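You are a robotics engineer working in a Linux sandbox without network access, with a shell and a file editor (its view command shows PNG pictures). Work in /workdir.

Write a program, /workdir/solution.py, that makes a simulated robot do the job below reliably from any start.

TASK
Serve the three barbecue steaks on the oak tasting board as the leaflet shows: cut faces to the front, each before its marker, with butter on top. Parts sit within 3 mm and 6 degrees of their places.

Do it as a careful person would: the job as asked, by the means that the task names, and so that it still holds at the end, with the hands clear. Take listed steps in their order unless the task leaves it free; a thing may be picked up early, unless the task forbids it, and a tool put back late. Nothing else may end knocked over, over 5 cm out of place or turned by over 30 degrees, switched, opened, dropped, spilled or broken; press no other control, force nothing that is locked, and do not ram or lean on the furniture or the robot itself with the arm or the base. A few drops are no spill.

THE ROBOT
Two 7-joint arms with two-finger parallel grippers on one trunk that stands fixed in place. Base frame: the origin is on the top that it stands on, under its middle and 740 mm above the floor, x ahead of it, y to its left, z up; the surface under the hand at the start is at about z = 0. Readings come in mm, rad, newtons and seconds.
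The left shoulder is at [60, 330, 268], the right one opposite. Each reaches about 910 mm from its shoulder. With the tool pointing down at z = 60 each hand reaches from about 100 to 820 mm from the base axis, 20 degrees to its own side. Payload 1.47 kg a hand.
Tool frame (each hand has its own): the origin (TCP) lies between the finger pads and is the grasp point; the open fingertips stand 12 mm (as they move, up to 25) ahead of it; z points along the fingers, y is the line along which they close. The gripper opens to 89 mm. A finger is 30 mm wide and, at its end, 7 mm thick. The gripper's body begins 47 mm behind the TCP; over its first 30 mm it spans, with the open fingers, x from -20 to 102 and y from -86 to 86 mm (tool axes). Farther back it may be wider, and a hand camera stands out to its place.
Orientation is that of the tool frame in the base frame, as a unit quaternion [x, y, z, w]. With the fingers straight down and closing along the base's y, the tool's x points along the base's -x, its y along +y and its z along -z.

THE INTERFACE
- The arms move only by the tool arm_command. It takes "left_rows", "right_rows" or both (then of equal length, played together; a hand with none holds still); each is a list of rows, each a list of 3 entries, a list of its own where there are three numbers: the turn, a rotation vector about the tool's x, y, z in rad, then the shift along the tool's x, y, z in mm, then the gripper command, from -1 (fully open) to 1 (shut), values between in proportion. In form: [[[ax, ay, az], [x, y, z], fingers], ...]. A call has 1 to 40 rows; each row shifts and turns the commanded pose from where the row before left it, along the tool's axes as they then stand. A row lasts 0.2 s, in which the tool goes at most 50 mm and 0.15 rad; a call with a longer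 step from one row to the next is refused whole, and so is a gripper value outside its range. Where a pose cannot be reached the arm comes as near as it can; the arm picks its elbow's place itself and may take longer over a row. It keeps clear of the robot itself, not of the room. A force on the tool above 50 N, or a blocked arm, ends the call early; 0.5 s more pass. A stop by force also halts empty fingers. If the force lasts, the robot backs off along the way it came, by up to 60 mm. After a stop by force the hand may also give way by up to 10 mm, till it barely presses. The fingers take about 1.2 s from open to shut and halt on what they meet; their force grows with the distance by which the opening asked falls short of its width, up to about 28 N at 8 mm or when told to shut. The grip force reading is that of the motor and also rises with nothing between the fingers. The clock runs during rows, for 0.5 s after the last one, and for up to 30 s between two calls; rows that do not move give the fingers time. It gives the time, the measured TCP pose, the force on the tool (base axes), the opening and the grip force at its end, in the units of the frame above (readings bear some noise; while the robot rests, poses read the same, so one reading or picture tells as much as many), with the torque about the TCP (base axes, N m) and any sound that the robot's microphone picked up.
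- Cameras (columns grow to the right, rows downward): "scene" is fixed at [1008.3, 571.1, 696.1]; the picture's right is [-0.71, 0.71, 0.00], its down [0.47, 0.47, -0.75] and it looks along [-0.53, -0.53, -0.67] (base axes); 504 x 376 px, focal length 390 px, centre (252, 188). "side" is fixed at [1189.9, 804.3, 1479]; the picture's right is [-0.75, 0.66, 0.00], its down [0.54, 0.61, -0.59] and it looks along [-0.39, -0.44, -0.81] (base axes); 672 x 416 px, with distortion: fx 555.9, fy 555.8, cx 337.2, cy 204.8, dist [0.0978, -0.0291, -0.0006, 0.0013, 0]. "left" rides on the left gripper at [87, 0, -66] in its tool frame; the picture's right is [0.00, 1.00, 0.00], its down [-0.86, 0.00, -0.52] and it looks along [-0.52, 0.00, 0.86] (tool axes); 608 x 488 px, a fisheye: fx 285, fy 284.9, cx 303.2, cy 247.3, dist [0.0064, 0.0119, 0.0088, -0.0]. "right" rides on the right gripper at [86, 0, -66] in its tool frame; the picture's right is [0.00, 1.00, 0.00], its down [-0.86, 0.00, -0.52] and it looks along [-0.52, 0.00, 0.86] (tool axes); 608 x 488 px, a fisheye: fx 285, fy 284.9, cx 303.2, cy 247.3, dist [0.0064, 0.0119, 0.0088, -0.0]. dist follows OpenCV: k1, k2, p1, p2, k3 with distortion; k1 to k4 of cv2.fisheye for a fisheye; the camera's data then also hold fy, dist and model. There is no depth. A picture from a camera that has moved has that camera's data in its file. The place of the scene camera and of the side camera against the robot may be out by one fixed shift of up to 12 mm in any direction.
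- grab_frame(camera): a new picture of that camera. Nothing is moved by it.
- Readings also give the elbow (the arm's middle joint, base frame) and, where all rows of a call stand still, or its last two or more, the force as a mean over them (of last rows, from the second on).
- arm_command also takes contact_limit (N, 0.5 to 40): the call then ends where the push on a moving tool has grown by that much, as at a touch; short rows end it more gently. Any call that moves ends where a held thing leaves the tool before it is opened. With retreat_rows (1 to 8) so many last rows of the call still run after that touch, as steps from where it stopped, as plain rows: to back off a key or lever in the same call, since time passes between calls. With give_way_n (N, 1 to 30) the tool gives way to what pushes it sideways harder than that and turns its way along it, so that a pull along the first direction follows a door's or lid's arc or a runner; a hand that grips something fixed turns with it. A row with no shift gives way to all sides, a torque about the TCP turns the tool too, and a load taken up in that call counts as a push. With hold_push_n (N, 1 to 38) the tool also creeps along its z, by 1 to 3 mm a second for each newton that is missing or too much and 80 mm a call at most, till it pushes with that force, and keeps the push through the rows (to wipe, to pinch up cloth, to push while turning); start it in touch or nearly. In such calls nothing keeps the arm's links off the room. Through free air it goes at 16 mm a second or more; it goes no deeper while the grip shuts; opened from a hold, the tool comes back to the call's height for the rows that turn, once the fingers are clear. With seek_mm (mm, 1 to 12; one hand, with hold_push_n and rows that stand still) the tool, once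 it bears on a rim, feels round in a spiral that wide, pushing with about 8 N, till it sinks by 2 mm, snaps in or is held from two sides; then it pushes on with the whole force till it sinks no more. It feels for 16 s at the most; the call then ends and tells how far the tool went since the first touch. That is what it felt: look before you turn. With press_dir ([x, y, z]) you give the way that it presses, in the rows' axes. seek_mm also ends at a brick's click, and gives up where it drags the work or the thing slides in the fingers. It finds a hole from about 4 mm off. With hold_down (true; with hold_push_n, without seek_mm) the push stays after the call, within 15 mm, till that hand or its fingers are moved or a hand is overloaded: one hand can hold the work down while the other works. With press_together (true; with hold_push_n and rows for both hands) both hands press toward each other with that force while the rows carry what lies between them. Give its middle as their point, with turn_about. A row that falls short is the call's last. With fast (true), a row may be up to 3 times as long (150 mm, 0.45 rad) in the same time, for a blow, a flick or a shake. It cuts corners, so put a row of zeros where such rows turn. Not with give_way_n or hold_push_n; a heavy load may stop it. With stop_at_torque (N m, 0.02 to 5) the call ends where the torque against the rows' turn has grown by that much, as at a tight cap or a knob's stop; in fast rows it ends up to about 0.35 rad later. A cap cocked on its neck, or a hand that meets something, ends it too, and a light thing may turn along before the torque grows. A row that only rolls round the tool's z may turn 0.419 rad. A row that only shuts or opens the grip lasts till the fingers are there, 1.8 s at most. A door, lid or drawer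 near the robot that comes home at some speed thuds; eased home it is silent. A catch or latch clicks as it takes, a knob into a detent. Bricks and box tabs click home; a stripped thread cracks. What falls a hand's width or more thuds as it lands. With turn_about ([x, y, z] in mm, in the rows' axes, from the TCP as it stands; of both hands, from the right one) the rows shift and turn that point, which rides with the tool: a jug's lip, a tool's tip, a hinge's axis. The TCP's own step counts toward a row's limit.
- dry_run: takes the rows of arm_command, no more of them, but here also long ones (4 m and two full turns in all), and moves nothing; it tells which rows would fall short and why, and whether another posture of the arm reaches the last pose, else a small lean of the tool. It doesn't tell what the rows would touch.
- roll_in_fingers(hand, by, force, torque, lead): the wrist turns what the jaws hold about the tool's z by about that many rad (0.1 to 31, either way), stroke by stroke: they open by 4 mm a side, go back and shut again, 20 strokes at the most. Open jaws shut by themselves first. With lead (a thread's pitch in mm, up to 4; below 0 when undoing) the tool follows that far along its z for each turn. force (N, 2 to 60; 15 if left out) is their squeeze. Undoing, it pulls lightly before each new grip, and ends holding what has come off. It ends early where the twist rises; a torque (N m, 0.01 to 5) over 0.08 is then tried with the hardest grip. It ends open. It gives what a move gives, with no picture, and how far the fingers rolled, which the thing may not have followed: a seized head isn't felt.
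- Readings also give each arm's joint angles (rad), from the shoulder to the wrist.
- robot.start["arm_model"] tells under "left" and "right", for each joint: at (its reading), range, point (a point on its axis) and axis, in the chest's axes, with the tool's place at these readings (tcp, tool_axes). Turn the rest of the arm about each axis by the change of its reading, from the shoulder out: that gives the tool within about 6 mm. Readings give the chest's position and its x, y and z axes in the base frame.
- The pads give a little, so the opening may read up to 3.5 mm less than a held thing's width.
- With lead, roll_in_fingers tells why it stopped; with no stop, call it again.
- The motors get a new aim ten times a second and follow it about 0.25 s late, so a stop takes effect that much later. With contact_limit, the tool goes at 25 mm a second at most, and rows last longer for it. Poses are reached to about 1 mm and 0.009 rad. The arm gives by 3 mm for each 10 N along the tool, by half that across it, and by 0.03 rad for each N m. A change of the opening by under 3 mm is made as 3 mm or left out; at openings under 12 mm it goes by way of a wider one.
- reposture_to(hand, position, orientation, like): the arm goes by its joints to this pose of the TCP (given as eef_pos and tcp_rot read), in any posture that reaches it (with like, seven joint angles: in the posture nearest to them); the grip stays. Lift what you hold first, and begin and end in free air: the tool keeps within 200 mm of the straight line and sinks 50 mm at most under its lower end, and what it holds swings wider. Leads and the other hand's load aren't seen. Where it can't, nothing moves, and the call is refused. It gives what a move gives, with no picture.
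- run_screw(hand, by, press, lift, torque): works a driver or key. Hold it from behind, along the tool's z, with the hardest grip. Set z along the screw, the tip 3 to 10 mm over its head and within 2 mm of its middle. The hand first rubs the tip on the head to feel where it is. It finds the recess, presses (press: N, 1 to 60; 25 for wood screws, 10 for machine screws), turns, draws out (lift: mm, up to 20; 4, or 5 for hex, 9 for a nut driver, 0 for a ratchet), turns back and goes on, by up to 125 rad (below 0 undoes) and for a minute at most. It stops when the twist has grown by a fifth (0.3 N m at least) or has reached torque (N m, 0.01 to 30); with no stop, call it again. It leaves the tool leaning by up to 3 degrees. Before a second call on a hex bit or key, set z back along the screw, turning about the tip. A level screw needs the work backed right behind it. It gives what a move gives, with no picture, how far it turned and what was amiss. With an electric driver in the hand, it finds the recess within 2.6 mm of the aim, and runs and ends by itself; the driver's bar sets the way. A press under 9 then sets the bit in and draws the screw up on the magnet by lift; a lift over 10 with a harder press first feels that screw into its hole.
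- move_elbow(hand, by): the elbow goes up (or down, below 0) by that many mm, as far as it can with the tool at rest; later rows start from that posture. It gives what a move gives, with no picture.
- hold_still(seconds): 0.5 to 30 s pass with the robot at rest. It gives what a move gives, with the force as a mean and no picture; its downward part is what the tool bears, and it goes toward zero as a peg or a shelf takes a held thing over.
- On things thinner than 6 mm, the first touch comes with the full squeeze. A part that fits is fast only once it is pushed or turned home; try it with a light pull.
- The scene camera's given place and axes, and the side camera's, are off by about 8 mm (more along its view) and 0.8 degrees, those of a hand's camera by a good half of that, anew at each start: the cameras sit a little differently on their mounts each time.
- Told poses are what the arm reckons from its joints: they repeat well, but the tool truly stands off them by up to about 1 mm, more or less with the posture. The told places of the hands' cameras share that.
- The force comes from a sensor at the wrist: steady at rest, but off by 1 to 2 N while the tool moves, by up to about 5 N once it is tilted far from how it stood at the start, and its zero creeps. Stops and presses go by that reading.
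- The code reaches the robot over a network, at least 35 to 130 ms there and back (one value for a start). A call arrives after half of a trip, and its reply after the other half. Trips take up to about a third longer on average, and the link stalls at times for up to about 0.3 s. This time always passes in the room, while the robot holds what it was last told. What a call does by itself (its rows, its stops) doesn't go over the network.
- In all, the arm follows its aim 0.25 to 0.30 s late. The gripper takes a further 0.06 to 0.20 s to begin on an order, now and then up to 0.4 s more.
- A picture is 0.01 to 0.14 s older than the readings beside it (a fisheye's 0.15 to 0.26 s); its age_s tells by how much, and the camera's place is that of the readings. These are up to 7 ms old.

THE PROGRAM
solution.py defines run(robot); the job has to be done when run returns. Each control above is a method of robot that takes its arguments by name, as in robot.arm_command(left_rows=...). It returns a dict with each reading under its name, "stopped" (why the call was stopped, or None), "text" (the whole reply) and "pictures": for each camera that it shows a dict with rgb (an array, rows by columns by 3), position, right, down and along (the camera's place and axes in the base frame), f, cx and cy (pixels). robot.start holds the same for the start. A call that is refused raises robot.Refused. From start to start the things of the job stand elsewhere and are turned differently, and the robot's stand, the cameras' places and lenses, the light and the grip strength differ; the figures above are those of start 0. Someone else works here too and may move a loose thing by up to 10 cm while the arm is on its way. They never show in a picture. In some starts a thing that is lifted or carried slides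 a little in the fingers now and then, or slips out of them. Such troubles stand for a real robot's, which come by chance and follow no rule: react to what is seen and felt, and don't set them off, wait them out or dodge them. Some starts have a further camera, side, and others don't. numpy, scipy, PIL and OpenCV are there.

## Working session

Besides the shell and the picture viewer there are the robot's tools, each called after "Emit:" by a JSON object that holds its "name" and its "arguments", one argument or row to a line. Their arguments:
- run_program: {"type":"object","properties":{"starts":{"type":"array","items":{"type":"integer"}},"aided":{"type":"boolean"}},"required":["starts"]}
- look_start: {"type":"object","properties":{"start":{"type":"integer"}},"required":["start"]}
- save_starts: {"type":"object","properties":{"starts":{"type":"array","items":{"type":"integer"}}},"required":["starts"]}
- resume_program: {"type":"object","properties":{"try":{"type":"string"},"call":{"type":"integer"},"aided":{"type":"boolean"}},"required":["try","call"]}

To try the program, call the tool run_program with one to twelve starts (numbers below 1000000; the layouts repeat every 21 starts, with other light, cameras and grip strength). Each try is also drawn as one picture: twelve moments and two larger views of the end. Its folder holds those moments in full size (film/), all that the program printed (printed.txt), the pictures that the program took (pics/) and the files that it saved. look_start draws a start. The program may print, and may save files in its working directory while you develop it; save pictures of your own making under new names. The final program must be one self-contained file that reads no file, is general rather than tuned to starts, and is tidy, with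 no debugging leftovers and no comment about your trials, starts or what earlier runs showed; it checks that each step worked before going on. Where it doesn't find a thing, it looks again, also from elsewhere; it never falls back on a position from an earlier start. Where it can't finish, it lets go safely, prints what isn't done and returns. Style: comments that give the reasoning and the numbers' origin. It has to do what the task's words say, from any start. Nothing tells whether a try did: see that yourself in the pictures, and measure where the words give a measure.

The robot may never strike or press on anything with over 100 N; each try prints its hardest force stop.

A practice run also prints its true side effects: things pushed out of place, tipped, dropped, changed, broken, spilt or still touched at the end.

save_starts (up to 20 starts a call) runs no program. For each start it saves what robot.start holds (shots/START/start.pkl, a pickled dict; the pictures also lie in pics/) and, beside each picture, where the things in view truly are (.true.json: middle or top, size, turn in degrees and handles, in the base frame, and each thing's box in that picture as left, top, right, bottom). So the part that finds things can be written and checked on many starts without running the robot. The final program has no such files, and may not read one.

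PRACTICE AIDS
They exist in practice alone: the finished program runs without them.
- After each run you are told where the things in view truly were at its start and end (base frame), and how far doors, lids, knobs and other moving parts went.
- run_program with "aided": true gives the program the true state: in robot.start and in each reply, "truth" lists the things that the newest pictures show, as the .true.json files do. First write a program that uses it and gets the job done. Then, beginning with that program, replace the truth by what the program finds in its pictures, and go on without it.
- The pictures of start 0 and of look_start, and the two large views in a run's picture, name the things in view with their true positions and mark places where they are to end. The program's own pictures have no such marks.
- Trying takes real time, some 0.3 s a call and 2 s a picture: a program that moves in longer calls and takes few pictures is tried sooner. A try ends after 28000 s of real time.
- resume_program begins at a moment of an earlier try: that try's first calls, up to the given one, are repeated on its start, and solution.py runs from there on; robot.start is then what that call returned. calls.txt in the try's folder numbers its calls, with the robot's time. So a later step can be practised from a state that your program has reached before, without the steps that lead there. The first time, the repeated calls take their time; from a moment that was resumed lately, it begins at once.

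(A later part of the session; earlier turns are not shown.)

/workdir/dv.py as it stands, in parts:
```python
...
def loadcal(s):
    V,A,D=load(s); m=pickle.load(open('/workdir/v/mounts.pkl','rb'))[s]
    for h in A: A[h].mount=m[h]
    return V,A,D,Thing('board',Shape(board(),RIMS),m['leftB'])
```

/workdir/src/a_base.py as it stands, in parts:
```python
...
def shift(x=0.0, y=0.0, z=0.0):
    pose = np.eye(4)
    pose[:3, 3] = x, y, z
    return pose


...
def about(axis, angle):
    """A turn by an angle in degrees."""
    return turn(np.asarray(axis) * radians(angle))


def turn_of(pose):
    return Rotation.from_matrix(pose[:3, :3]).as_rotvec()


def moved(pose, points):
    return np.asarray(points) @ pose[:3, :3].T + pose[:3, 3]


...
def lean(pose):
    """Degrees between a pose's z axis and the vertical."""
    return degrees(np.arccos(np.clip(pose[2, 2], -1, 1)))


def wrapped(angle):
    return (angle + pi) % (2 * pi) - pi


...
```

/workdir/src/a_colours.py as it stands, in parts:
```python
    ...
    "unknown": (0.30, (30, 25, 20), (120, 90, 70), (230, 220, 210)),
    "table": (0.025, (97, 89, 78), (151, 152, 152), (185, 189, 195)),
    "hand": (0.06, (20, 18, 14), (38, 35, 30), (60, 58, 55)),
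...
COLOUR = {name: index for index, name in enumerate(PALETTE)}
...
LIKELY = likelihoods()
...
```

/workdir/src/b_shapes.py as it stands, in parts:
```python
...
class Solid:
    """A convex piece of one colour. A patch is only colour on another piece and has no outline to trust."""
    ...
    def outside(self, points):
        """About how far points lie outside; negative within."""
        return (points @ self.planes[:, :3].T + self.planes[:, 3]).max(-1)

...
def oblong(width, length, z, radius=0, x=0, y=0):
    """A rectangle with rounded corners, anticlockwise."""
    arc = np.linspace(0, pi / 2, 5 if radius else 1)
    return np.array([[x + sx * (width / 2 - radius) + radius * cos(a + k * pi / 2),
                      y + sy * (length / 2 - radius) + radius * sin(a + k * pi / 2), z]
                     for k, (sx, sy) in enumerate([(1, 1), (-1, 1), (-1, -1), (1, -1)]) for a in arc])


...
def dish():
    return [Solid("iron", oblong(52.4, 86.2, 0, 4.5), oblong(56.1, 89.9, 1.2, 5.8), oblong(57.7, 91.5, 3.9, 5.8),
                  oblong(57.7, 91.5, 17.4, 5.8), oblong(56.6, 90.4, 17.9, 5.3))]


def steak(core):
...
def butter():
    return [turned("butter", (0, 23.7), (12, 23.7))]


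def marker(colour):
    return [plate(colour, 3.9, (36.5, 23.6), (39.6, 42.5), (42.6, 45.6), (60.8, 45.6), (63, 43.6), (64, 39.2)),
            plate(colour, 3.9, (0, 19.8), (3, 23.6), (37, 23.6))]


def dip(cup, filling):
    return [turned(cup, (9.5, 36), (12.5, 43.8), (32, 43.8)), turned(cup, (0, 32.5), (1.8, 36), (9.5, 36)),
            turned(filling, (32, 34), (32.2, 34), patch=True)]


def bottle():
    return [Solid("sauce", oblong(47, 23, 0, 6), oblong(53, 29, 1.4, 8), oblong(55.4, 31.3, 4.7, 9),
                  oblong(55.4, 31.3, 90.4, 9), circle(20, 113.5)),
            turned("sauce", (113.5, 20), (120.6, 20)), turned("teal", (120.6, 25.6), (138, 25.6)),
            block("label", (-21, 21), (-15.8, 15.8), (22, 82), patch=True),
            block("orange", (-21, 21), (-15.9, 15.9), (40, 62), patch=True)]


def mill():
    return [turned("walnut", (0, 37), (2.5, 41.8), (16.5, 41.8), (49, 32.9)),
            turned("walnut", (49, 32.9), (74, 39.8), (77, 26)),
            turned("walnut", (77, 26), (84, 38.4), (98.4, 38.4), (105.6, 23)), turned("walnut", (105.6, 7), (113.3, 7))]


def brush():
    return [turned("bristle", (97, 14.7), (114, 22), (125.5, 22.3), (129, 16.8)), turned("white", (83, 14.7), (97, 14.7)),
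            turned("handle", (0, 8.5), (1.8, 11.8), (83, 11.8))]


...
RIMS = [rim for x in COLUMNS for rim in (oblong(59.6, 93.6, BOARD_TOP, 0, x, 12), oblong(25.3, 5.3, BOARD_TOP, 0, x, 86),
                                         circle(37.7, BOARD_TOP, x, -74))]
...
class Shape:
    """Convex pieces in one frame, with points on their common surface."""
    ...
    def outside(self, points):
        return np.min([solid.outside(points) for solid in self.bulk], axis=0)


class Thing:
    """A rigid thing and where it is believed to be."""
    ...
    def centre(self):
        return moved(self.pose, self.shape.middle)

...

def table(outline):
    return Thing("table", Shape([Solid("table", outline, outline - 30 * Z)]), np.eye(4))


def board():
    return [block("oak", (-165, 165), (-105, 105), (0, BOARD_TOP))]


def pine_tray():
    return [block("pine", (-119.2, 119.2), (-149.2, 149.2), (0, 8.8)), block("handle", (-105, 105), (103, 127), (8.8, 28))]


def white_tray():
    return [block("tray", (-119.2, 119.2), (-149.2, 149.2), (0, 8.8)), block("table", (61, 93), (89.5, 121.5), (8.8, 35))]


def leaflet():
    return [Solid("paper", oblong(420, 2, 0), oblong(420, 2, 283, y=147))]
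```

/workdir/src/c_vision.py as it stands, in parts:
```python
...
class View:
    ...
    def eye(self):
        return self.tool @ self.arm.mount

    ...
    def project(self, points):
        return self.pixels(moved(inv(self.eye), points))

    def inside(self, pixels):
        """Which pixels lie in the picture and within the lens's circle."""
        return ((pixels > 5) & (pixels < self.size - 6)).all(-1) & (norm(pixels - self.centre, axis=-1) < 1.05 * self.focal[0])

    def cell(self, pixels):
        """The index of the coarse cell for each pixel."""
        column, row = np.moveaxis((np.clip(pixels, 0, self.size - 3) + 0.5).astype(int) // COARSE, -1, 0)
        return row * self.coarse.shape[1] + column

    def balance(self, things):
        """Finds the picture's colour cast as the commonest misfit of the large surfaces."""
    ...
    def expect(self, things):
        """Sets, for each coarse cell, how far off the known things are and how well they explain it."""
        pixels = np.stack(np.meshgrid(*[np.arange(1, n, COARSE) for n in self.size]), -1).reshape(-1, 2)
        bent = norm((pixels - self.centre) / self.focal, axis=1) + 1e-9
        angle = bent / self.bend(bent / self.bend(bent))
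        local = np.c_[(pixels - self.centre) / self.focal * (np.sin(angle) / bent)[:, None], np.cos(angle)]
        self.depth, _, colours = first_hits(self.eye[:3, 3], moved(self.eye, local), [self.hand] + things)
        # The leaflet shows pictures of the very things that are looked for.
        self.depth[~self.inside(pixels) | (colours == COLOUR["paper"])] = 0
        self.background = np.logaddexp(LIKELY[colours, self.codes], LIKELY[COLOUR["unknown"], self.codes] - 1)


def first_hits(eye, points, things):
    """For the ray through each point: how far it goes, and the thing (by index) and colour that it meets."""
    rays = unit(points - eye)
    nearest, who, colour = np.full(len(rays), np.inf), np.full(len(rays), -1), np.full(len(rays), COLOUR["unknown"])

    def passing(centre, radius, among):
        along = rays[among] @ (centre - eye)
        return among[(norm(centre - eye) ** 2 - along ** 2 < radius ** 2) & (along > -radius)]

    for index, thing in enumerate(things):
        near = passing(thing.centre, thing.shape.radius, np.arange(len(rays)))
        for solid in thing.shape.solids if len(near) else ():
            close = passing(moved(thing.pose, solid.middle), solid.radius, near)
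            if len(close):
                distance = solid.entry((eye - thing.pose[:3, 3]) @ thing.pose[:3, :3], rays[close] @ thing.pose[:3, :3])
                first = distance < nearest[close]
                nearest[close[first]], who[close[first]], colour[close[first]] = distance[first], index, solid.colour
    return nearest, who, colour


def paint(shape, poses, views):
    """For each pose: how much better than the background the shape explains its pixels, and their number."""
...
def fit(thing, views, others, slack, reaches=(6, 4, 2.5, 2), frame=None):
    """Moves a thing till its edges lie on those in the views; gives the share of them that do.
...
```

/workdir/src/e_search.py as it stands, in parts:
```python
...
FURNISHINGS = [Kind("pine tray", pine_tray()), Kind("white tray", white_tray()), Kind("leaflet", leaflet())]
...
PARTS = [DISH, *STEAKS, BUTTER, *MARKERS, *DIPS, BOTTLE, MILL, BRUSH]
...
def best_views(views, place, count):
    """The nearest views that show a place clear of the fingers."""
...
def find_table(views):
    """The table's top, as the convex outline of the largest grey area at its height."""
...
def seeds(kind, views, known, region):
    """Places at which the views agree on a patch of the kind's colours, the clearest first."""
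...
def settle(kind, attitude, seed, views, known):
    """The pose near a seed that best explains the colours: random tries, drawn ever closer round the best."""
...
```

View /workdir/v/c3_t9.png

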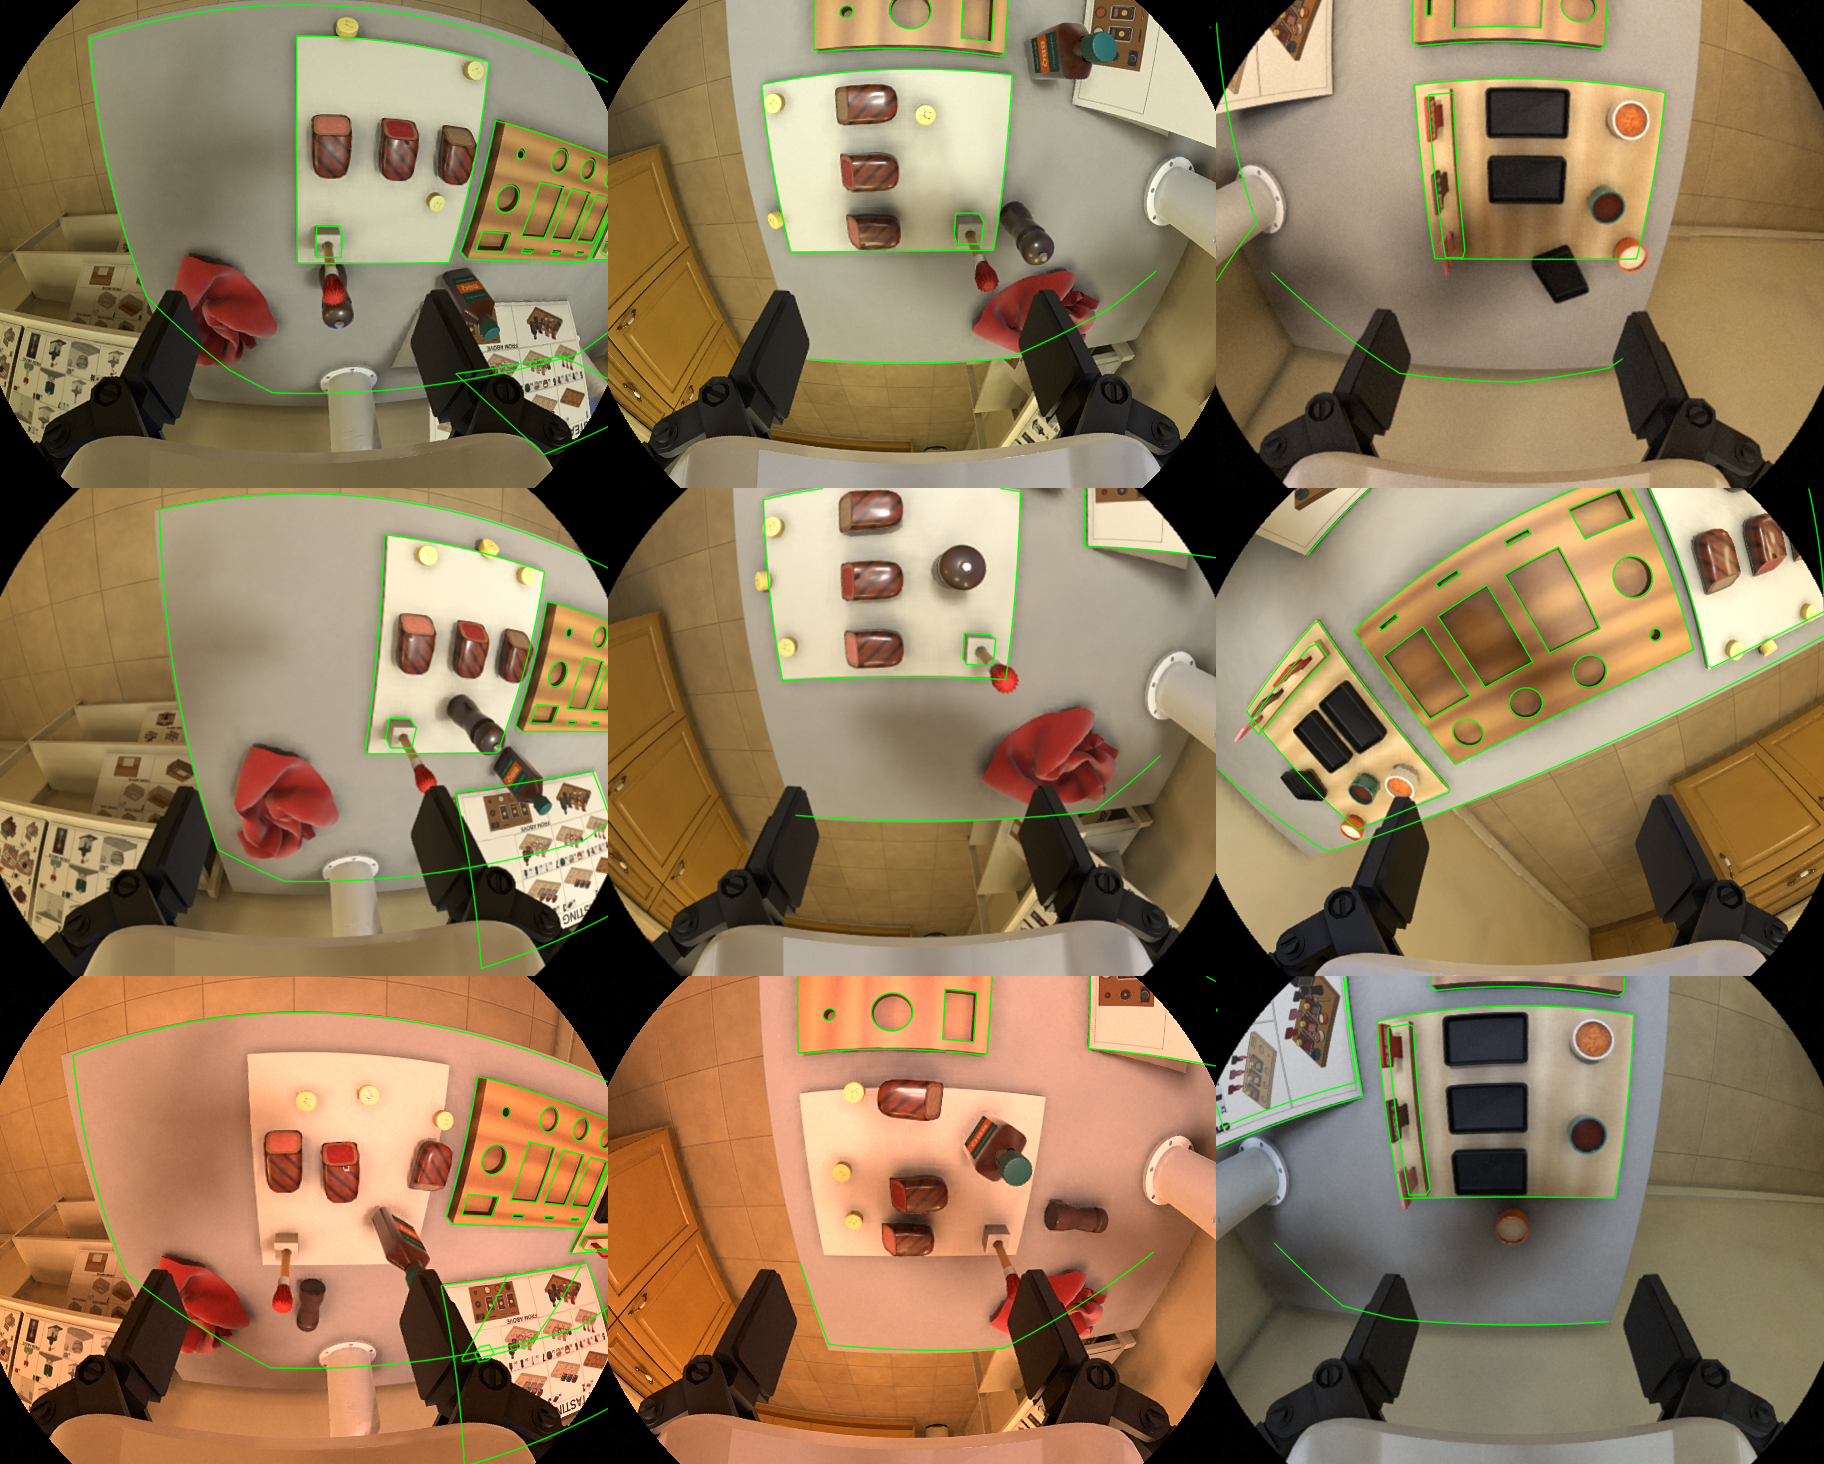

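```bash
cd /workdir && cat >> src/e_search.py <<'E'


def spun(kind, pose, angle):
    """A pose turned about the thing's own axis."""
    return pose @ shift(*kind.shape.middle) @ about(Z, angle) @ shift(*-kind.shape.middle)


def candidates(kind, views, known, region):
    """Fitted guesses for a kind, each with a mark for how well its edges and colours agree with the views."""
    guesses = []
    for seed in seeds(kind, views, known, region)[:kind.count + 4]:
        near = best_views(views, seed, 5)
        tries = [settle(kind, attitude, seed, near, known) for attitude in kind.attitudes[[0, *range(len(kind.attitudes))]]]
        tries.sort(key=lambda item: -item[1])
        guesses += [(pose, merit, near) for pose, merit in tries[:3] if merit > 0.6 * tries[0][1] or kind not in PARTS]
    found = []
    for pose, _, near in guesses:
        for angle in (0, 180) if kind.fold == 1 else (0,):
            thing = Thing(kind.name, kind.shape, spun(kind, pose, angle))
            if kind in PARTS:
                thing.share = fit(thing, near, known, (5, 5, 4, 10, 10, 10), (7, 5, 3, 2))
            else:
                thing.share = fit(thing, near, known, (30, 30, 0.3, 0.1, 0.1, 8), (24, 16, 10, 6, 4, 2))
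            merit, area = paint(kind.shape, thing.pose[None], near)
            thing.odds, thing.merit = merit[0] / (area[0] + 100), merit[0]
            found.append(thing)
    return found
E
sed -i 's/FURNISHINGS = .*/FURNISHINGS = [Kind("leaflet", leaflet()), Kind("pine tray", pine_tray()), Kind("white tray", white_tray())]/' src/e_search.py
cat > t11.py <<'E'
exec(open('/workdir/dv.py').read())
REG=((200,-640),(760,640))
TN={'dish':'cast iron dish','well steak':'well done steak','butter':'herb butter round','well marker':'well done marker','barbecue dip':'barbecue sauce dip','chili dip':'chili flakes dip'}
for s in map(int,sys.argv[1:]):
    V,A,D,B=loadcal(s); known=[table(oblong(1400,1400,0))]
    for v in V: v.balance(known)
    known=[find_table(V),B]
    for kind in FURNISHINGS:
        for v in V: v.expect(known)
        t0=time.time(); C=sorted(candidates(kind,V,known,REG),key=lambda t:-t.share); known.append(C[0])
        print(s,kind.name,round(time.time()-t0,1),[(round(float(t.share),2),round(float(t.odds),1),t.pose[:2,3].round().tolist(),round(degrees(turn_of(t.pose)[2]))) for t in C[:1]+[c for c in C if gap(c.pose,C[0].pose)[0]>20][:1]])
    for v in V: v.balance(known); v.expect(known)
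    for kind in PARTS:
        t0=time.time(); C=sorted(candidates(kind,V,known,REG),key=lambda t:-t.share-.15*t.odds); tr=[t for t in D['truth'] if t['name']==TN.get(kind.name,kind.name)]
        U=[]
        for c in C:
            if all(norm(c.centre-u.centre)>12 for u in U): U.append(c)
        def err(t): return min([round(norm(t.centre-x['centre'])) for x in tr]) if tr else t.centre.round().astype(int).tolist()
        print(s,kind.name,round(time.time()-t0,1),' | '.join(f'{t.share:.2f} {t.odds:.1f} e{err(t)} l{lean(t.pose):.0f}' for t in U[:kind.count+2]))
E
(python t11.py 0 5 > v/o1.txt &  python t11.py 14 15 > v/o2.txt; wait); cat v/o1.txt v/o2.txt
```

```text
0 leaflet 1.3 [(0.15, 1.5, [226.0, 45.0], -73), (0.11, 0.5, [372.0, 112.0], 117)]
0 pine tray 1.2 [(0.55, 1.3, [530.0, -320.0], 90)]
0 white tray 3.1 [(0.62, 0.5, [531.0, 320.0], 90), (0.42, 1.5, [120.0, -48.0], 86)]
0 dish 1.6 0.82 2.5 e1 l8 | 0.80 2.3 e1 l1 | 0.80 2.2 e1 l1 | 0.29 0.6 e390 l4
0 rare steak 3.0 0.73 2.2 e2 l3 | 0.78 1.8 e80 l2 | 0.77 1.5 e80 l4
0 medium steak 2.9 0.78 2.2 e1 l2 | 0.73 2.0 e81 l3 | 0.77 1.5 e160 l4
0 well steak 3.0 0.78 2.0 e2 l5 | 0.75 1.8 e79 l1 | 0.74 1.8 e160 l3
0 butter 2.1 0.73 2.5 e1 l5 | 0.73 2.5 e1 l1 | 0.72 2.5 e1 l20 | 0.00 0.7 e542 l86 | 0.00 0.1 e418 l3
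0 rare marker 1.4 0.27 2.4 e835 l75 | 0.20 2.6 e755 l100 | 0.16 2.8 e775 l81
0 medium marker 1.1 0.30 0.4 e725 l90 | 0.24 0.2 e978 l7 | 0.17 -0.2 e982 l15
0 well marker 1.4 0.49 1.4 e297 l2 | 0.34 1.5 e318 l83 | 0.30 1.5 e316 l84
0 barbecue dip 3.6 0.54 1.4 e3 l6 | 0.44 0.1 e670 l5 | 0.41 0.1 e750 l1
0 chili dip 3.8 0.50 1.8 e2 l3 | 0.41 1.2 e183 l92 | 0.08 2.4 e211 l111
0 horseradish dip 3.7 0.60 2.1 e2 l3 | 0.44 0.6 e181 l80 | 0.35 0.5 e824 l77
0 bottle 1.3 0.20 -0.0 e[545, 352, 39] l103
0 mill 1.3 0.72 1.3 e[357, 385, 55] l0
0 brush 1.0 0.58 1.9 e[425, 399, 72] l0 | 0.12 1.3 e[277, 546, 8] l87 | 0.05 1.6 e[751, -60, 19] l87
5 leaflet 2.0 [(0.56, 1.0, [298.0, -56.0], 93), (0.2, 1.5, [128.0, -54.0], -92)]
5 pine tray 1.2 [(0.44, 1.3, [539.0, -420.0], 91)]
5 white tray 3.1 [(0.47, 0.0, [530.0, 222.0], 90), (0.27, -0.2, [530.0, 284.0], -90)]
5 dish 1.0 0.72 2.3 e0 l0 | 0.71 2.3 e1 l1 | 0.63 2.3 e2 l7
5 rare steak 3.5 0.83 1.9 e80 l2 | 0.77 1.8 e1 l3 | 0.52 1.6 e80 l2
5 medium steak 2.7 0.83 2.3 e1 l2 | 0.73 1.7 e80 l2 | 0.53 1.6 e160 l2
5 well steak 2.8 0.83 2.0 e160 l2 | 0.74 1.6 e80 l2 | 0.53 1.9 e1 l1
5 butter 1.7 0.74 2.3 e1 l2 | 0.70 2.4 e1 l43 | 0.67 2.4 e3 l2 | 0.00 0.0 e582 l97
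5 rare marker 1.3 0.21 2.5 e898 l74 | 0.20 2.6 e778 l84 | 0.19 2.5 e827 l81
5 medium marker 1.3 0.32 0.3 e815 l83 | 0.18 0.4 e976 l14 | 0.23 0.0 e733 l86
5 well marker 1.4 0.63 1.5 e2 l0 | 0.22 0.6 e586 l102 | 0.17 0.6 e372 l86
5 barbecue dip 3.7 0.47 1.7 e4 l1 | 0.50 0.3 e714 l3 | 0.38 -0.1 e632 l22
5 chili dip 3.7 0.53 1.6 e1 l5 | 0.48 0.9 e180 l84 | 0.16 2.4 e176 l76
5 horseradish dip 3.7 0.62 2.2 e2 l5 | 0.39 0.8 e178 l87 | 0.39 0.6 e820 l78
5 bottle 1.6 0.55 1.6 e[361, 72, 67] l0 | 0.26 0.2 e[461, 217, 85] l10
5 mill 1.3 0.78 1.8 e[462, 209, 66] l0 | 0.29 0.6 e[368, 73, 53] l2
5 brush 1.1 0.03 1.7 e[803, -35, 20] l79 | 0.08 1.2 e[738, -243, 13] l88 | 0.14 0.9 e[323, 501, 23] l97
14 leaflet 2.0 [(0.48, 1.2, [282.0, -31.0], 93), (0.19, 0.3, [289.0, -194.0], -86)]
14 pine tray 1.9 [(0.53, 1.0, [480.0, -270.0], 90), (0.25, 1.6, [656.0, -273.0], -90)]
14 white tray 3.1 [(0.28, 0.6, [480.0, 404.0], 90), (0.24, 0.0, [483.0, -817.0], 180)]
14 dish 1.1 0.82 2.4 e1 l2 | 0.73 2.4 e0 l2 | 0.71 2.4 e0 l1
14 rare steak 3.3 0.74 2.1 e1 l1 | 0.71 1.3 e119 l3 | 0.25 0.8 e336 l21
14 medium steak 3.3 0.78 1.9 e1 l2 | 0.74 1.8 e71 l1 | 0.71 1.3 e187 l1
14 well steak 3.1 0.78 1.5 e186 l2 | 0.74 1.7 e118 l1 | 0.71 1.8 e1 l3
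14 butter 1.8 0.81 2.5 e1 l2 | 0.79 2.3 e1 l3 | 0.76 2.5 e1 l2 | 0.00 0.9 e524 l90
14 rare marker 1.4 0.32 2.5 e817 l102 | 0.20 2.7 e758 l102 | 0.17 2.8 e756 l16
14 medium marker 1.0 0.78 1.8 e2 l1 | 0.41 0.3 e813 l79 | 0.29 0.5 e734 l93
14 well marker 1.3 0.69 1.9 e2 l2 | 0.44 0.4 e556 l101 | 0.29 0.7 e542 l21
14 barbecue dip 3.6 0.53 1.4 e1 l7 | 0.41 0.0 e684 l2 | 0.42 -0.2 e752 l4
14 chili dip 3.9 0.62 1.5 e1 l2 | 0.45 1.3 e255 l91 | 0.23 0.7 e686 l84
14 horseradish dip 3.8 0.58 1.5 e0 l4 | 0.40 0.9 e879 l95 | 0.38 0.7 e254 l89
14 bottle 1.6 0.66 1.1 e[410, 302, 75] l1 | 0.28 0.9 e[228, 417, 12] l90
14 mill 1.4 0.75 2.4 e[240, 416, 20] l92 | 0.27 0.4 e[403, 298, 56] l7
14 brush 1.3 0.60 1.7 e[375, 449, 73] l0 | 0.29 0.9 e[678, -53, 12] l83 | 0.04 1.1 e[717, 26, 15] l93
15 leaflet 1.5 [(0.51, 0.4, [477.0, -719.0], 0), (0.45, 1.4, [256.0, -20.0], 100)]
15 pine tray 1.9 [(0.65, 1.0, [530.0, -320.0], 90), (0.13, 1.3, [708.0, -320.0], -89)]
15 white tray 3.4 [(0.59, 0.7, [517.0, 331.0], 96), (0.37, 0.5, [575.0, 337.0], -84)]
15 dish 1.5 0.90 2.5 e1 l2 | 0.90 2.5 e1 l0 | 0.87 2.5 e0 l1
15 rare steak 3.2 0.78 1.8 e79 l3 | 0.69 2.3 e1 l4 | 0.71 1.7 e100 l6
15 medium steak 3.1 0.78 2.2 e1 l3 | 0.69 2.1 e80 l4 | 0.71 1.7 e179 l5
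15 well steak 3.2 0.78 1.8 e178 l3 | 0.73 1.9 e2 l6 | 0.69 2.0 e98 l4
15 butter 1.5 0.80 2.4 e1 l2 | 0.79 2.5 e0 l4 | 0.72 2.1 e1 l92
15 rare marker 1.4 0.21 2.5 e754 l101 | 0.21 2.5 e852 l97 | 0.23 2.2 e828 l74
15 medium marker 1.2 0.73 2.0 e1 l1 | 0.31 0.3 e819 l86 | 0.32 0.2 e740 l87
15 well marker 1.4 0.32 2.0 e470 l32 | 0.30 1.6 e419 l88 | 0.30 1.4 e417 l29
15 barbecue dip 3.9 0.57 1.6 e1 l1 | 0.40 0.3 e646 l6 | 0.38 0.2 e726 l2
15 chili dip 3.8 0.55 1.5 e2 l2 | 0.50 1.0 e85 l175 | 0.15 2.7 e328 l61
15 horseradish dip 3.7 0.68 2.1 e1 l0 | 0.40 1.0 e85 l95 | 0.36 0.3 e887 l161
15 bottle 1.4 0.58 1.0 e[301, 142, 13] l91 | 0.32 0.1 e[330, 165, 13] l90 | 0.19 -0.0 e[409, 349, 78] l3
15 mill 1.1 0.65 1.8 e[404, 343, 65] l1 | 0.28 0.3 e[315, 142, 10] l93
15 brush 1.0 0.14 1.0 e[328, 602, 17] l90 | 0.06 1.4 e[752, -141, 17] l97 | 0.06 1.4 e[785, 101, 18] l78
```

```bash
cd /workdir && python - <<'E'
s=open('/workdir/src/a_colours.py').read()
s=s.replace('''    "table": (0.025''','''    "floor": (0.04, (85, 66, 40), (135, 112, 78), (165, 150, 125)),
    "table": (0.025''')
s=s.replace('''    "iron":''','''    "cloth": (0.07, (90, 30, 26), (150, 55, 55), (180, 90, 90)),
    "iron":''')
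open('/workdir/src/a_colours.py','w').write(s)
s=open('/workdir/src/c_vision.py').read()
s=s.replace('np.full(len(rays), COLOUR["unknown"])','np.full(len(rays), COLOUR["floor"])')
s=s.replace('''        # The leaflet shows pictures of the very things that are looked for.
        self.depth[~self.inside(pixels) | (colours == COLOUR["paper"])] = 0
''','''        # The leaflet shows pictures of the very things that are looked for, and the cloth has their red.
        self.depth[~self.inside(pixels) | np.isin(colours, [COLOUR["paper"], COLOUR["cloth"]])] = 0
''')
open('/workdir/src/c_vision.py','w').write(s)
s=open('/workdir/src/b_shapes.py').read()
a=s.index('def table('); b=s.index('def board():')
s=s[:a]+'''def slab(colour, outline, low, high):
    """A thing that is known only by its outline from above."""
    levels = [np.c_[outline[:, :2], np.full(len(outline), z)] for z in (low, high)]
    return Thing(colour, Shape([Solid(colour, *levels)]), np.eye(4))


'''+s[b:]
open('/workdir/src/b_shapes.py','w').write(s)
E
cat > src/e_search.py <<'E'


# ---------------------------------------------------------------- finding things

class Kind(Shape):
    """A sort of thing: its shape, the ways it may lie, and how many turns about its axis leave it the same."""

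    def __init__(self, name, solids, attitudes=(), fold=1, rims=()):
        super().__init__(solids, rims)
        self.name, self.fold = name, fold
        self.attitudes = [np.eye(4)] + [about(axis, angle) for axis, angle in attitudes]


ROUND = 0  # as a fold: the same at every turn
BOARD = Kind("board", board(), rims=RIMS)
LEAFLET = Kind("leaflet", leaflet())
TRAYS = [Kind("pine tray", pine_tray()), Kind("white tray", white_tray())]
DISH = Kind("dish", dish(), [], 2)
STEAKS = [Kind(f"{name} steak", steak(name), [(Y, 90), (Y, -90), (X, 180)]) for name in ("rare", "medium", "well")]
BUTTER = Kind("butter", butter(), [(X, 35), (X, 90)], ROUND)
MARKERS = [Kind(f"{name} marker", marker(colour), [(X, 90)], 2)
           for name, colour in (("rare", "red"), ("medium", "pink"), ("well", "brown"))]
DIPS = [Kind(f"{name} dip", dip(cup, filling), [(X, 20), (X, 90)], ROUND) for name, cup, filling in
        (("barbecue", "green", "barbecue"), ("chili", "white", "chili"), ("horseradish", "orange", "cream"))]
BOTTLE = Kind("bottle", bottle(), [(X, 90), (Y, 90)], 2)
MILL = Kind("mill", mill(), [(X, 91)], ROUND)
BRUSH = Kind("brush", brush(), [(X, 87.5)], ROUND)
# Things that may be taken for each other are looked for together.
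FAMILIES = [[BOARD], [LEAFLET], TRAYS[:1], TRAYS[1:], [DISH], STEAKS, [BUTTER], [BOTTLE, MILL], [BRUSH], DIPS, MARKERS]
LARGE = [BOARD, LEAFLET, *TRAYS]
EVERYWHERE = (180, -660), (760, 660)
RANDOM = np.random.default_rng(0)


def ground(places, things):
    """The height of the topmost known surface at each place."""
    sky = np.array([500, 0, 1e6])
    points = np.c_[places[:, :2], np.zeros(len(places))]
    return norm(points - sky, axis=1) - first_hits(sky, points, things)[0]


def best_views(views, place, count):
    """The nearest views that show a place clear of the fingers."""
    def shows(view):
        return view.inside(view.project(place)) and first_hits(view.eye[:3, 3], place[None], [view.hand])[1][0] < 0

    return sorted(filter(shows, views), key=lambda view: norm(view.eye[:3, 3] - place))[:count]


def plan(views, points, colours):
    """How far the views agree that each point shows one of these colours, as log odds against the background."""
    total, count = np.zeros((2, len(points)))
    for view in views:
        cells = view.cell(view.project(points))
        seen = norm(points - view.eye[:3, 3], axis=1) < np.minimum(view.depth[cells] + 8, 650)
        total += seen * np.clip(LIKELY[np.c_[colours], view.codes[cells]].max(0) - view.background[cells], -3, 3)
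        count += seen
    return (total - 2) / (count + 1)


def wide_area(views, colour, low, high):
    """The largest area of a colour, as a list with one slab; empty if it is no larger than a part."""
    grid = np.mgrid[0:900:6, -900:900:6, 0:1][..., 0].transpose(1, 2, 0) + max(high / 2, 0) * Z
    odds = plan(views, grid.reshape(-1, 3), [COLOUR[colour]]).reshape(grid.shape[:2])
    areas, _ = label(binary_opening(odds > 0.5, np.ones((3, 3))))
    sizes = np.bincount(areas[areas > 0], minlength=1)
    if sizes.max() * 6 ** 2 < 90 ** 2:
        return []
    outline = cv2.convexHull(np.float32(grid[areas == sizes.argmax(), :2]))
    return [slab(colour, cv2.approxPolyDP(outline, 5, True)[:, 0], low, high)]


def seeds(kind, views, known, region):
    """Places at which the views agree on a patch of the kind's colours, the clearest first."""
    (low, high), step = region, 12 if kind in LARGE else 4
    grid = np.mgrid[low[0]:high[0]:step, low[1]:high[1]:step].transpose(1, 2, 0)
    places = grid.reshape(-1, 2)
    floor, found = ground(places, known), []
    size = np.sort(kind.high - kind.low)[1] / step
    # One level is just over what lies there, the other near the top of a thing that stands in a holder.
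    for level in (np.maximum(floor, 0) + 6, np.clip(floor, 0, 12) + 0.8 * kind.high[2]):
        points = np.c_[places, level]
        odds = np.where(floor > -1, plan(views, points, np.unique(kind.colours)), -1).reshape(grid.shape[:2])
        patch = gaussian_filter(np.maximum(odds, -0.5), size / 6)
        patch -= 0.5 * np.maximum(gaussian_filter(odds, size), 0)  # wide areas of the colour are something else
        peaks = np.flatnonzero((patch == maximum_filter(patch, ceil(size))) & (patch > -0.3))
        found += [(patch.flat[i], points[i]) for i in peaks]
    chosen = []
    for _, place in sorted(found, key=lambda item: -item[0]):
        if all(norm(place[:2] - other[:2]) > size * step / 2 for other in chosen):
            chosen.append(place)
    return chosen


def turns(vectors):
    poses = np.tile(np.eye(4), (len(vectors), 1, 1))
    poses[:, :3, :3] = Rotation.from_rotvec(vectors).as_matrix()
    return poses


def settle(kind, attitude, seed, views, known):
    """The pose near a seed that best explains the colours: random tries, drawn ever closer round the best."""
    corners, count = moved(attitude, kind.corners - kind.middle), 200
    spread = np.ptp(corners[:, :2], axis=0).max() / 4
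    # The leaflet stands at the back, to be read from the front.
    yaws = RANDOM.normal(pi / 2, 0.2, (count, 1)) if kind is LEAFLET else RANDOM.uniform(-pi, pi, (count, 1))
    poses = turns(yaws * Z) @ attitude
    poses[:, :2, 3] = seed[:2] + RANDOM.normal(0, spread * 0.7, (count, 2))
    loose = kind not in LARGE
    floor = np.maximum(ground(poses[:, :3, 3], known), 0) * loose
    floor[::2] = np.minimum(floor[::2], 10)  # it may stand in a holder or pocket, not on it
    poses[:, 2, 3] = floor - corners[:, 2].min()
    for scale in (1, 0.6, 0.35, 0.2, 0):
        merit = paint(kind, poses @ shift(*-kind.middle), views)[0]
        best = np.argsort(-merit)[:8]
        if not scale:
            return poses[best[0]] @ shift(*-kind.middle), merit[best[0]]
        poses = np.tile(poses[best], (12, 1, 1))
        jitter = RANDOM.normal(0, scale, (len(poses), 6)) * (np.arange(len(poses)) >= 8)[:, None]
        poses[:, :3, :3] = turns(jitter[:, 3:] * [0.04 * loose, 0.04 * loose, 0.3])[:, :3, :3] @ poses[:, :3, :3]
        poses[:, :3, 3] += jitter[:, :3] * [spread / 2, spread / 2, 3 * loose]


def spun(kind, pose, angle):
    """A pose turned about the thing's own axis."""
    return pose @ shift(*kind.middle) @ about(Z, angle) @ shift(*-kind.middle)


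def odds(thing, views):
    """Mean log odds, over the pixels that a thing should cover, that it is there."""
    merit, area = paint(thing.shape, thing.pose[None], views)
    return merit[0] / (area[0] + 100)


def candidates(kind, count, views, known, region):
    """Fitted guesses for a kind at different places, with marks for how well edges and colours agree."""
    found = []
    for seed in seeds(kind, views, known, region)[:count + 3]:
        near = best_views(views, seed, 5)
        tries = sorted((settle(kind, attitude, seed, near, known) for attitude in kind.attitudes[:1] + kind.attitudes),
                       key=lambda item: -item[1])
        poses = [pose for pose, merit in tries[:3] if merit > 0.6 * tries[0][1] or kind in LARGE]
        for pose, angle in itertools.product(poses, (0, 180) if kind.fold == 1 else (0,)):
            thing = Thing(kind.name, kind, spun(kind, pose, angle))
            if kind in LARGE:
                thing.share = fit(thing, near, known, (30, 30, 0.3, 0.1, 0.1, 8), (32, 22, 14, 9, 6, 4, 2))
            else:
                thing.share = fit(thing, near, known, (5, 5, 4, 10, 10, 10), (7, 5, 3, 2))
            thing.odds = odds(thing, near)
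            thing.mark = thing.share + 0.2 * thing.odds
            if thing.share > 0.3 and thing.mark > (0.35 if kind in LARGE else 0.6) and ground(thing.centre[None], known) > -1:
                found.append(thing)
    chosen = []
    for thing in sorted(found, key=lambda thing: -thing.mark):
        if not any(overlap(thing, other) for other in chosen):
            chosen.append(thing)
    return chosen[:count + 1]


def overlap(a, b):
    """Whether two guesses claim the same room."""
    return any(np.mean(q.outside(moved(p.pose, p.shape.skin)) < 1) > 0.25 for p, q in ((a, b), (b, a)))


def search(kinds, views, known, region=EVERYWHERE):
    """Looks for one thing of each kind in the list; gives those that it finds."""
    found = []
    for family in FAMILIES:
        wanted = [kind for kind in kinds if kind in family]
        if wanted:
            for view in views:
                view.expect(known + found)
            guesses = {kind: candidates(kind, len(wanted), views, known + found, region) for kind in family if kind in wanted}
            choices = [[thing for thing in choice if thing]
                       for choice in itertools.product(*[guesses[kind] + [None] for kind in wanted])]
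            choices.sort(key=lambda choice: -sum(thing.mark for thing in choice))
            found += next(choice for choice in choices
                          if not any(a is b or overlap(a, b) for a, b in itertools.combinations(choice, 2)))
    return found
E
cat > t11.py <<'E'
exec(open('/workdir/dv.py').read())
TN={'dish':'cast iron dish','well steak':'well done steak','butter':'herb butter round','well marker':'well done marker','barbecue dip':'barbecue sauce dip','chili dip':'chili flakes dip'}
ALL=[LEAFLET,*TRAYS,*[DISH]*3,*STEAKS,*[BUTTER]*3,*MARKERS,*DIPS,BOTTLE,MILL,BRUSH]
for s in map(int,sys.argv[1:]):
    V,A,D,B=loadcal(s); B.shape=BOARD; t0=time.time()
    for v in V: v.balance([slab('table',oblong(1400,1400,0),-30,0)]); v.expect([])
    known=wide_area(V,'table',-30,0)+[B]
    for v in V: v.expect(known)
    known+=wide_area(V,'cloth',0,60)
    F=search(ALL,V,known); miss=list(ALL)
    for t in F: miss.remove(t.shape)
    out=[]
    for t in F:
        tr=[x for x in D['truth'] if x['name']==TN.get(t.name,t.name)]
        if tr:
            x=min(tr,key=lambda x:norm(t.centre-x['centre'])); e=norm(t.centre-x['centre']); dy=degrees(wrapped((atan2(t.pose[1,0],t.pose[0,0])-radians(x['yaw']))*t.shape.fold))
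            if e>3 or abs(lean(t.pose)-x['tilt'])>8 or abs(dy)>8 or t.mark<.78: out.append(f"{t.name} {t.share:.2f} {t.odds:.1f} e{e:.0f} l{lean(t.pose):.0f}/{x['tilt']} y{dy:.0f}")
        elif t.shape in LARGE: out.append(f'{t.name[:4]} {t.share:.2f} {t.odds:.1f} {t.pose[0,3]:.0f},{t.pose[1,3]:.0f},{degrees(turn_of(t.pose)[2]):.0f}')
        else: out.append(f'{t.name} {t.share:.2f} {t.odds:.1f} {t.centre[0]:.0f},{t.centre[1]:.0f} l{lean(t.pose):.0f}')
    print(s,f'{time.time()-t0:.0f}s',len(known),'MISS',[k.name for k in miss],' | '.join(out),flush=True)
    pickle.dump(dict(things=[(t.name,t.pose) for t in F],slabs=[(t.name,t.shape.corners) for t in known if t is not B]),open(f'v/found{s}.pkl','wb'))
E
export OMP_NUM_THREADS=1 OPENBLAS_NUM_THREADS=1; (python t11.py 0 1 2 3 4 5 6 7 8 9 10 > v/o1.txt 2>&1 &  python t11.py 11 12 13 14 15 16 17 18 19 20 > v/o2.txt 2>&1; wait); cat v/o1.txt v/o2.txt
```

```text
0 45s 3 MISS ['brush'] leaf 0.47 1.0 274,17,86 | pine 0.55 1.3 530,-320,90 | whit 0.72 1.3 89,-109,-79 | butter 0.75 2.5 e1 l19/29 y0 | bottle 0.56 1.7 347,172 l0 | mill 0.72 1.4 357,385 l0 | rare marker 0.51 1.8 e850 l87/0 y-25
1 43s 3 MISS [] leaf 0.58 1.1 281,19,87 | pine 0.57 1.3 533,-327,90 | whit 0.58 0.6 530,321,90 | butter 0.68 1.9 e1 l12/0 y0 | bottle 0.56 1.8 335,264 l1 | mill 0.76 2.0 458,307 l0 | brush 0.75 1.9 425,401 l1 | chili dip 0.47 1.5 e2 l5/0 y0 | medium marker 0.62 2.0 e4 l1/0 y-1
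2 44s 3 MISS [] leaf 0.58 1.2 275,-2,90 | pine 0.51 1.3 534,-323,86 | whit 0.64 0.5 535,320,93 | butter 0.78 2.3 e1 l26/35 y0 | bottle 0.63 1.7 298,285 l1 | mill 0.82 1.8 462,302 l0 | brush 0.66 2.0 425,394 l0 | chili dip 0.45 1.4 e1 l5/0 y0 | rare marker 0.41 1.8 e849 l85/0 y-79 | medium marker 0.63 2.1 e4 l1/0 y-2
3 45s 3 MISS ['brush'] leaf 0.49 1.1 304,-42,87 | pine 0.64 1.2 530,-320,90 | whit 0.82 0.0 149,-132,-172 | bottle 0.57 1.1 418,222 l1 | mill 0.70 1.2 651,415 l1 | rare marker 0.61 2.1 e836 l97/0 y117
4 36s 3 MISS [] leaf 0.59 0.9 285,25,88 | pine 0.62 1.3 530,-320,90 | whit 0.71 0.6 530,320,90 | bottle 0.58 1.5 341,221 l1 | mill 0.68 1.9 295,367 l93 | brush 0.75 2.1 425,400 l0 | rare marker 0.43 2.1 e850 l85/0 y-29
5 24s 3 MISS [] leaf 0.55 0.9 298,-56,93 | pine 0.44 1.3 539,-420,91 | whit 0.54 0.2 530,220,90 | well steak 0.53 1.9 e5 l4/0 y-3 | butter 0.69 2.3 e3 l4/0 y0 | bottle 0.55 1.8 361,72 l0 | mill 0.80 2.1 462,209 l0 | brush 0.65 1.6 425,300 l0 | barbecue dip 0.46 1.6 e5 l2/0 y0 | rare marker 0.66 1.8 e836 l101/0 y124 | medium marker 0.63 2.2 e7 l3/0 y-5
6 30s 3 MISS [] leaf 0.55 0.7 284,-7,82 | pine 0.58 1.4 530,-320,90 | whit 0.59 0.3 530,320,90 | bottle 0.57 1.2 445,222 l1 | mill 0.79 1.9 453,330 l1 | brush 0.65 1.6 425,400 l0 | rare marker 0.61 1.9 e835 l88/0 y121
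7 45s 3 MISS [] leaf 0.57 0.9 278,36,86 | pine 0.44 1.0 532,-329,90 | whit 0.59 0.6 554,309,90 | butter 0.67 2.4 e2 l22/0 y0 | bottle 0.62 1.6 343,279 l1 | mill 0.60 1.8 437,315 l0 | brush 0.58 2.0 450,390 l1 | barbecue dip 0.47 1.2 e3 l7/0 y0 | chili dip 0.41 1.2 e2 l10/0 y0 | rare marker 0.37 2.0 e861 l88/0 y-29 | medium marker 0.38 1.8 e11 l2/0 y-8 | well marker 0.51 1.8 e4 l1/0 y-1
8 43s 3 MISS [] leaf 0.55 1.0 272,12,99 | pine 0.50 1.3 529,-322,90 | whit 0.61 0.3 530,320,90 | butter 0.66 2.2 e2 l16/35 y0 | bottle 0.61 1.5 310,230 l93 | mill 0.82 2.0 458,315 l0 | brush 0.66 1.9 425,400 l0 | barbecue dip 0.44 1.2 e3 l6/0 y0 | rare marker 0.62 1.8 e837 l90/0 y119 | medium marker 0.49 1.4 e4 l1/0 y1 | well marker 0.59 1.6 e3 l1/0 y2
9 44s 3 MISS ['brush'] leaf 0.60 0.5 288,-45,90 | pine 0.60 1.5 530,-321,90 | whit 0.66 0.4 171,69,180 | bottle 0.57 1.1 402,226 l0 | mill 0.72 1.6 356,326 l0
10 45s 3 MISS [] leaf 0.50 0.8 281,23,87 | pine 0.58 1.1 530,-320,90 | whit 0.74 0.5 530,320,-90 | bottle 0.61 1.7 336,189 l1 | mill 0.55 2.3 321,320 l87 | brush 0.67 1.8 425,400 l0
11 46s 3 MISS [] leaf 0.48 1.1 300,-48,89 | pine 0.57 0.9 547,-323,87 | whit 0.67 0.7 530,319,-90 | butter 0.76 2.2 e1 l22/33 y0 | bottle 0.50 1.5 338,219 l1 | mill 0.68 1.6 351,401 l0 | brush 0.59 1.5 425,399 l0 | chili dip 0.48 1.3 e1 l7/0 y0 | medium marker 0.69 2.0 e5 l2/0 y-0
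12 44s 3 MISS [] leaf 0.59 1.2 280,8,88 | pine 0.55 1.4 530,-320,90 | whit 0.67 0.9 530,320,90 | butter 0.72 2.4 e1 l14/29 y0 | bottle 0.60 1.0 302,327 l91 | mill 0.69 1.5 358,409 l0 | brush 0.70 1.9 425,400 l0 | medium marker 0.60 2.0 e4 l1/0 y-1
13 45s 3 MISS [] leaf 0.54 0.7 282,18,88 | pine 0.65 0.9 529,-320,90 | whit 0.61 0.6 530,320,90 | bottle 0.61 1.3 395,224 l1 | mill 0.75 2.5 304,365 l92 | brush 0.74 2.0 425,400 l0 | rare marker 0.66 2.1 e837 l96/0 y121
14 45s 3 MISS [] leaf 0.47 1.1 282,-31,93 | pine 0.56 0.9 480,-270,90 | whit 0.59 0.6 480,370,90 | bottle 0.66 1.2 410,302 l1 | mill 0.72 2.3 241,416 l92 | brush 0.76 2.1 375,449 l0 | rare marker 0.83 1.1 e767 l86/0 y158
15 35s 3 MISS [] leaf 0.47 1.1 254,-22,100 | pine 0.65 1.0 530,-320,90 | whit 0.59 0.7 517,331,96 | bottle 0.57 1.0 301,143 l90 | mill 0.64 1.9 404,343 l1 | brush 0.66 1.7 404,400 l0
16 27s 3 MISS [] leaf 0.56 1.1 280,-25,93 | pine 0.64 1.2 530,-371,90 | whit 0.66 0.3 542,261,88 | bottle 0.54 1.8 352,202 l1 | mill 0.79 1.9 488,296 l0 | brush 0.69 1.8 439,344 l0 | rare marker 0.87 1.7 e895 l89/0 y-138
17 37s 3 MISS ['brush'] leaf 0.48 0.6 293,15,83 | pine 0.55 1.1 531,-320,90 | whit 0.77 0.0 114,-80,14 | bottle 0.66 1.5 297,287 l92 | mill 0.65 1.4 412,343 l0 | medium marker 0.55 1.8 e7 l1/0 y-1
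18 44s 3 MISS [] leaf 0.50 1.0 268,-16,95 | pine 0.60 1.5 530,-321,90 | whit 0.64 0.6 529,319,-90 | butter 0.71 2.1 e2 l26/40 y0 | bottle 0.66 1.2 458,238 l0 | mill 0.70 2.2 300,294 l92 | brush 0.60 1.6 425,399 l0 | chili dip 0.42 1.5 e4 l6/0 y0 | medium marker 0.61 2.0 e5 l1/0 y-1
19 47s 3 MISS [] leaf 0.42 1.0 271,1,90 | pine 0.54 1.4 534,-323,92 | whit 0.60 0.9 530,320,90 | bottle 0.56 1.7 335,215 l0 | mill 0.72 1.6 354,404 l0 | brush 0.63 2.0 424,399 l0 | rare marker 0.41 1.7 e859 l81/0 y-97 | medium marker 0.49 2.0 e3 l1/0 y-7
20 47s 3 MISS [] leaf 0.57 1.0 279,-9,94 | pine 0.54 1.5 530,-319,90 | whit 0.66 0.8 530,320,90 | bottle 0.56 1.2 382,233 l1 | mill 0.72 2.7 302,331 l92 | brush 0.69 1.8 425,400 l0 | rare marker 0.98 0.7 e925 l89/0 y-143
```

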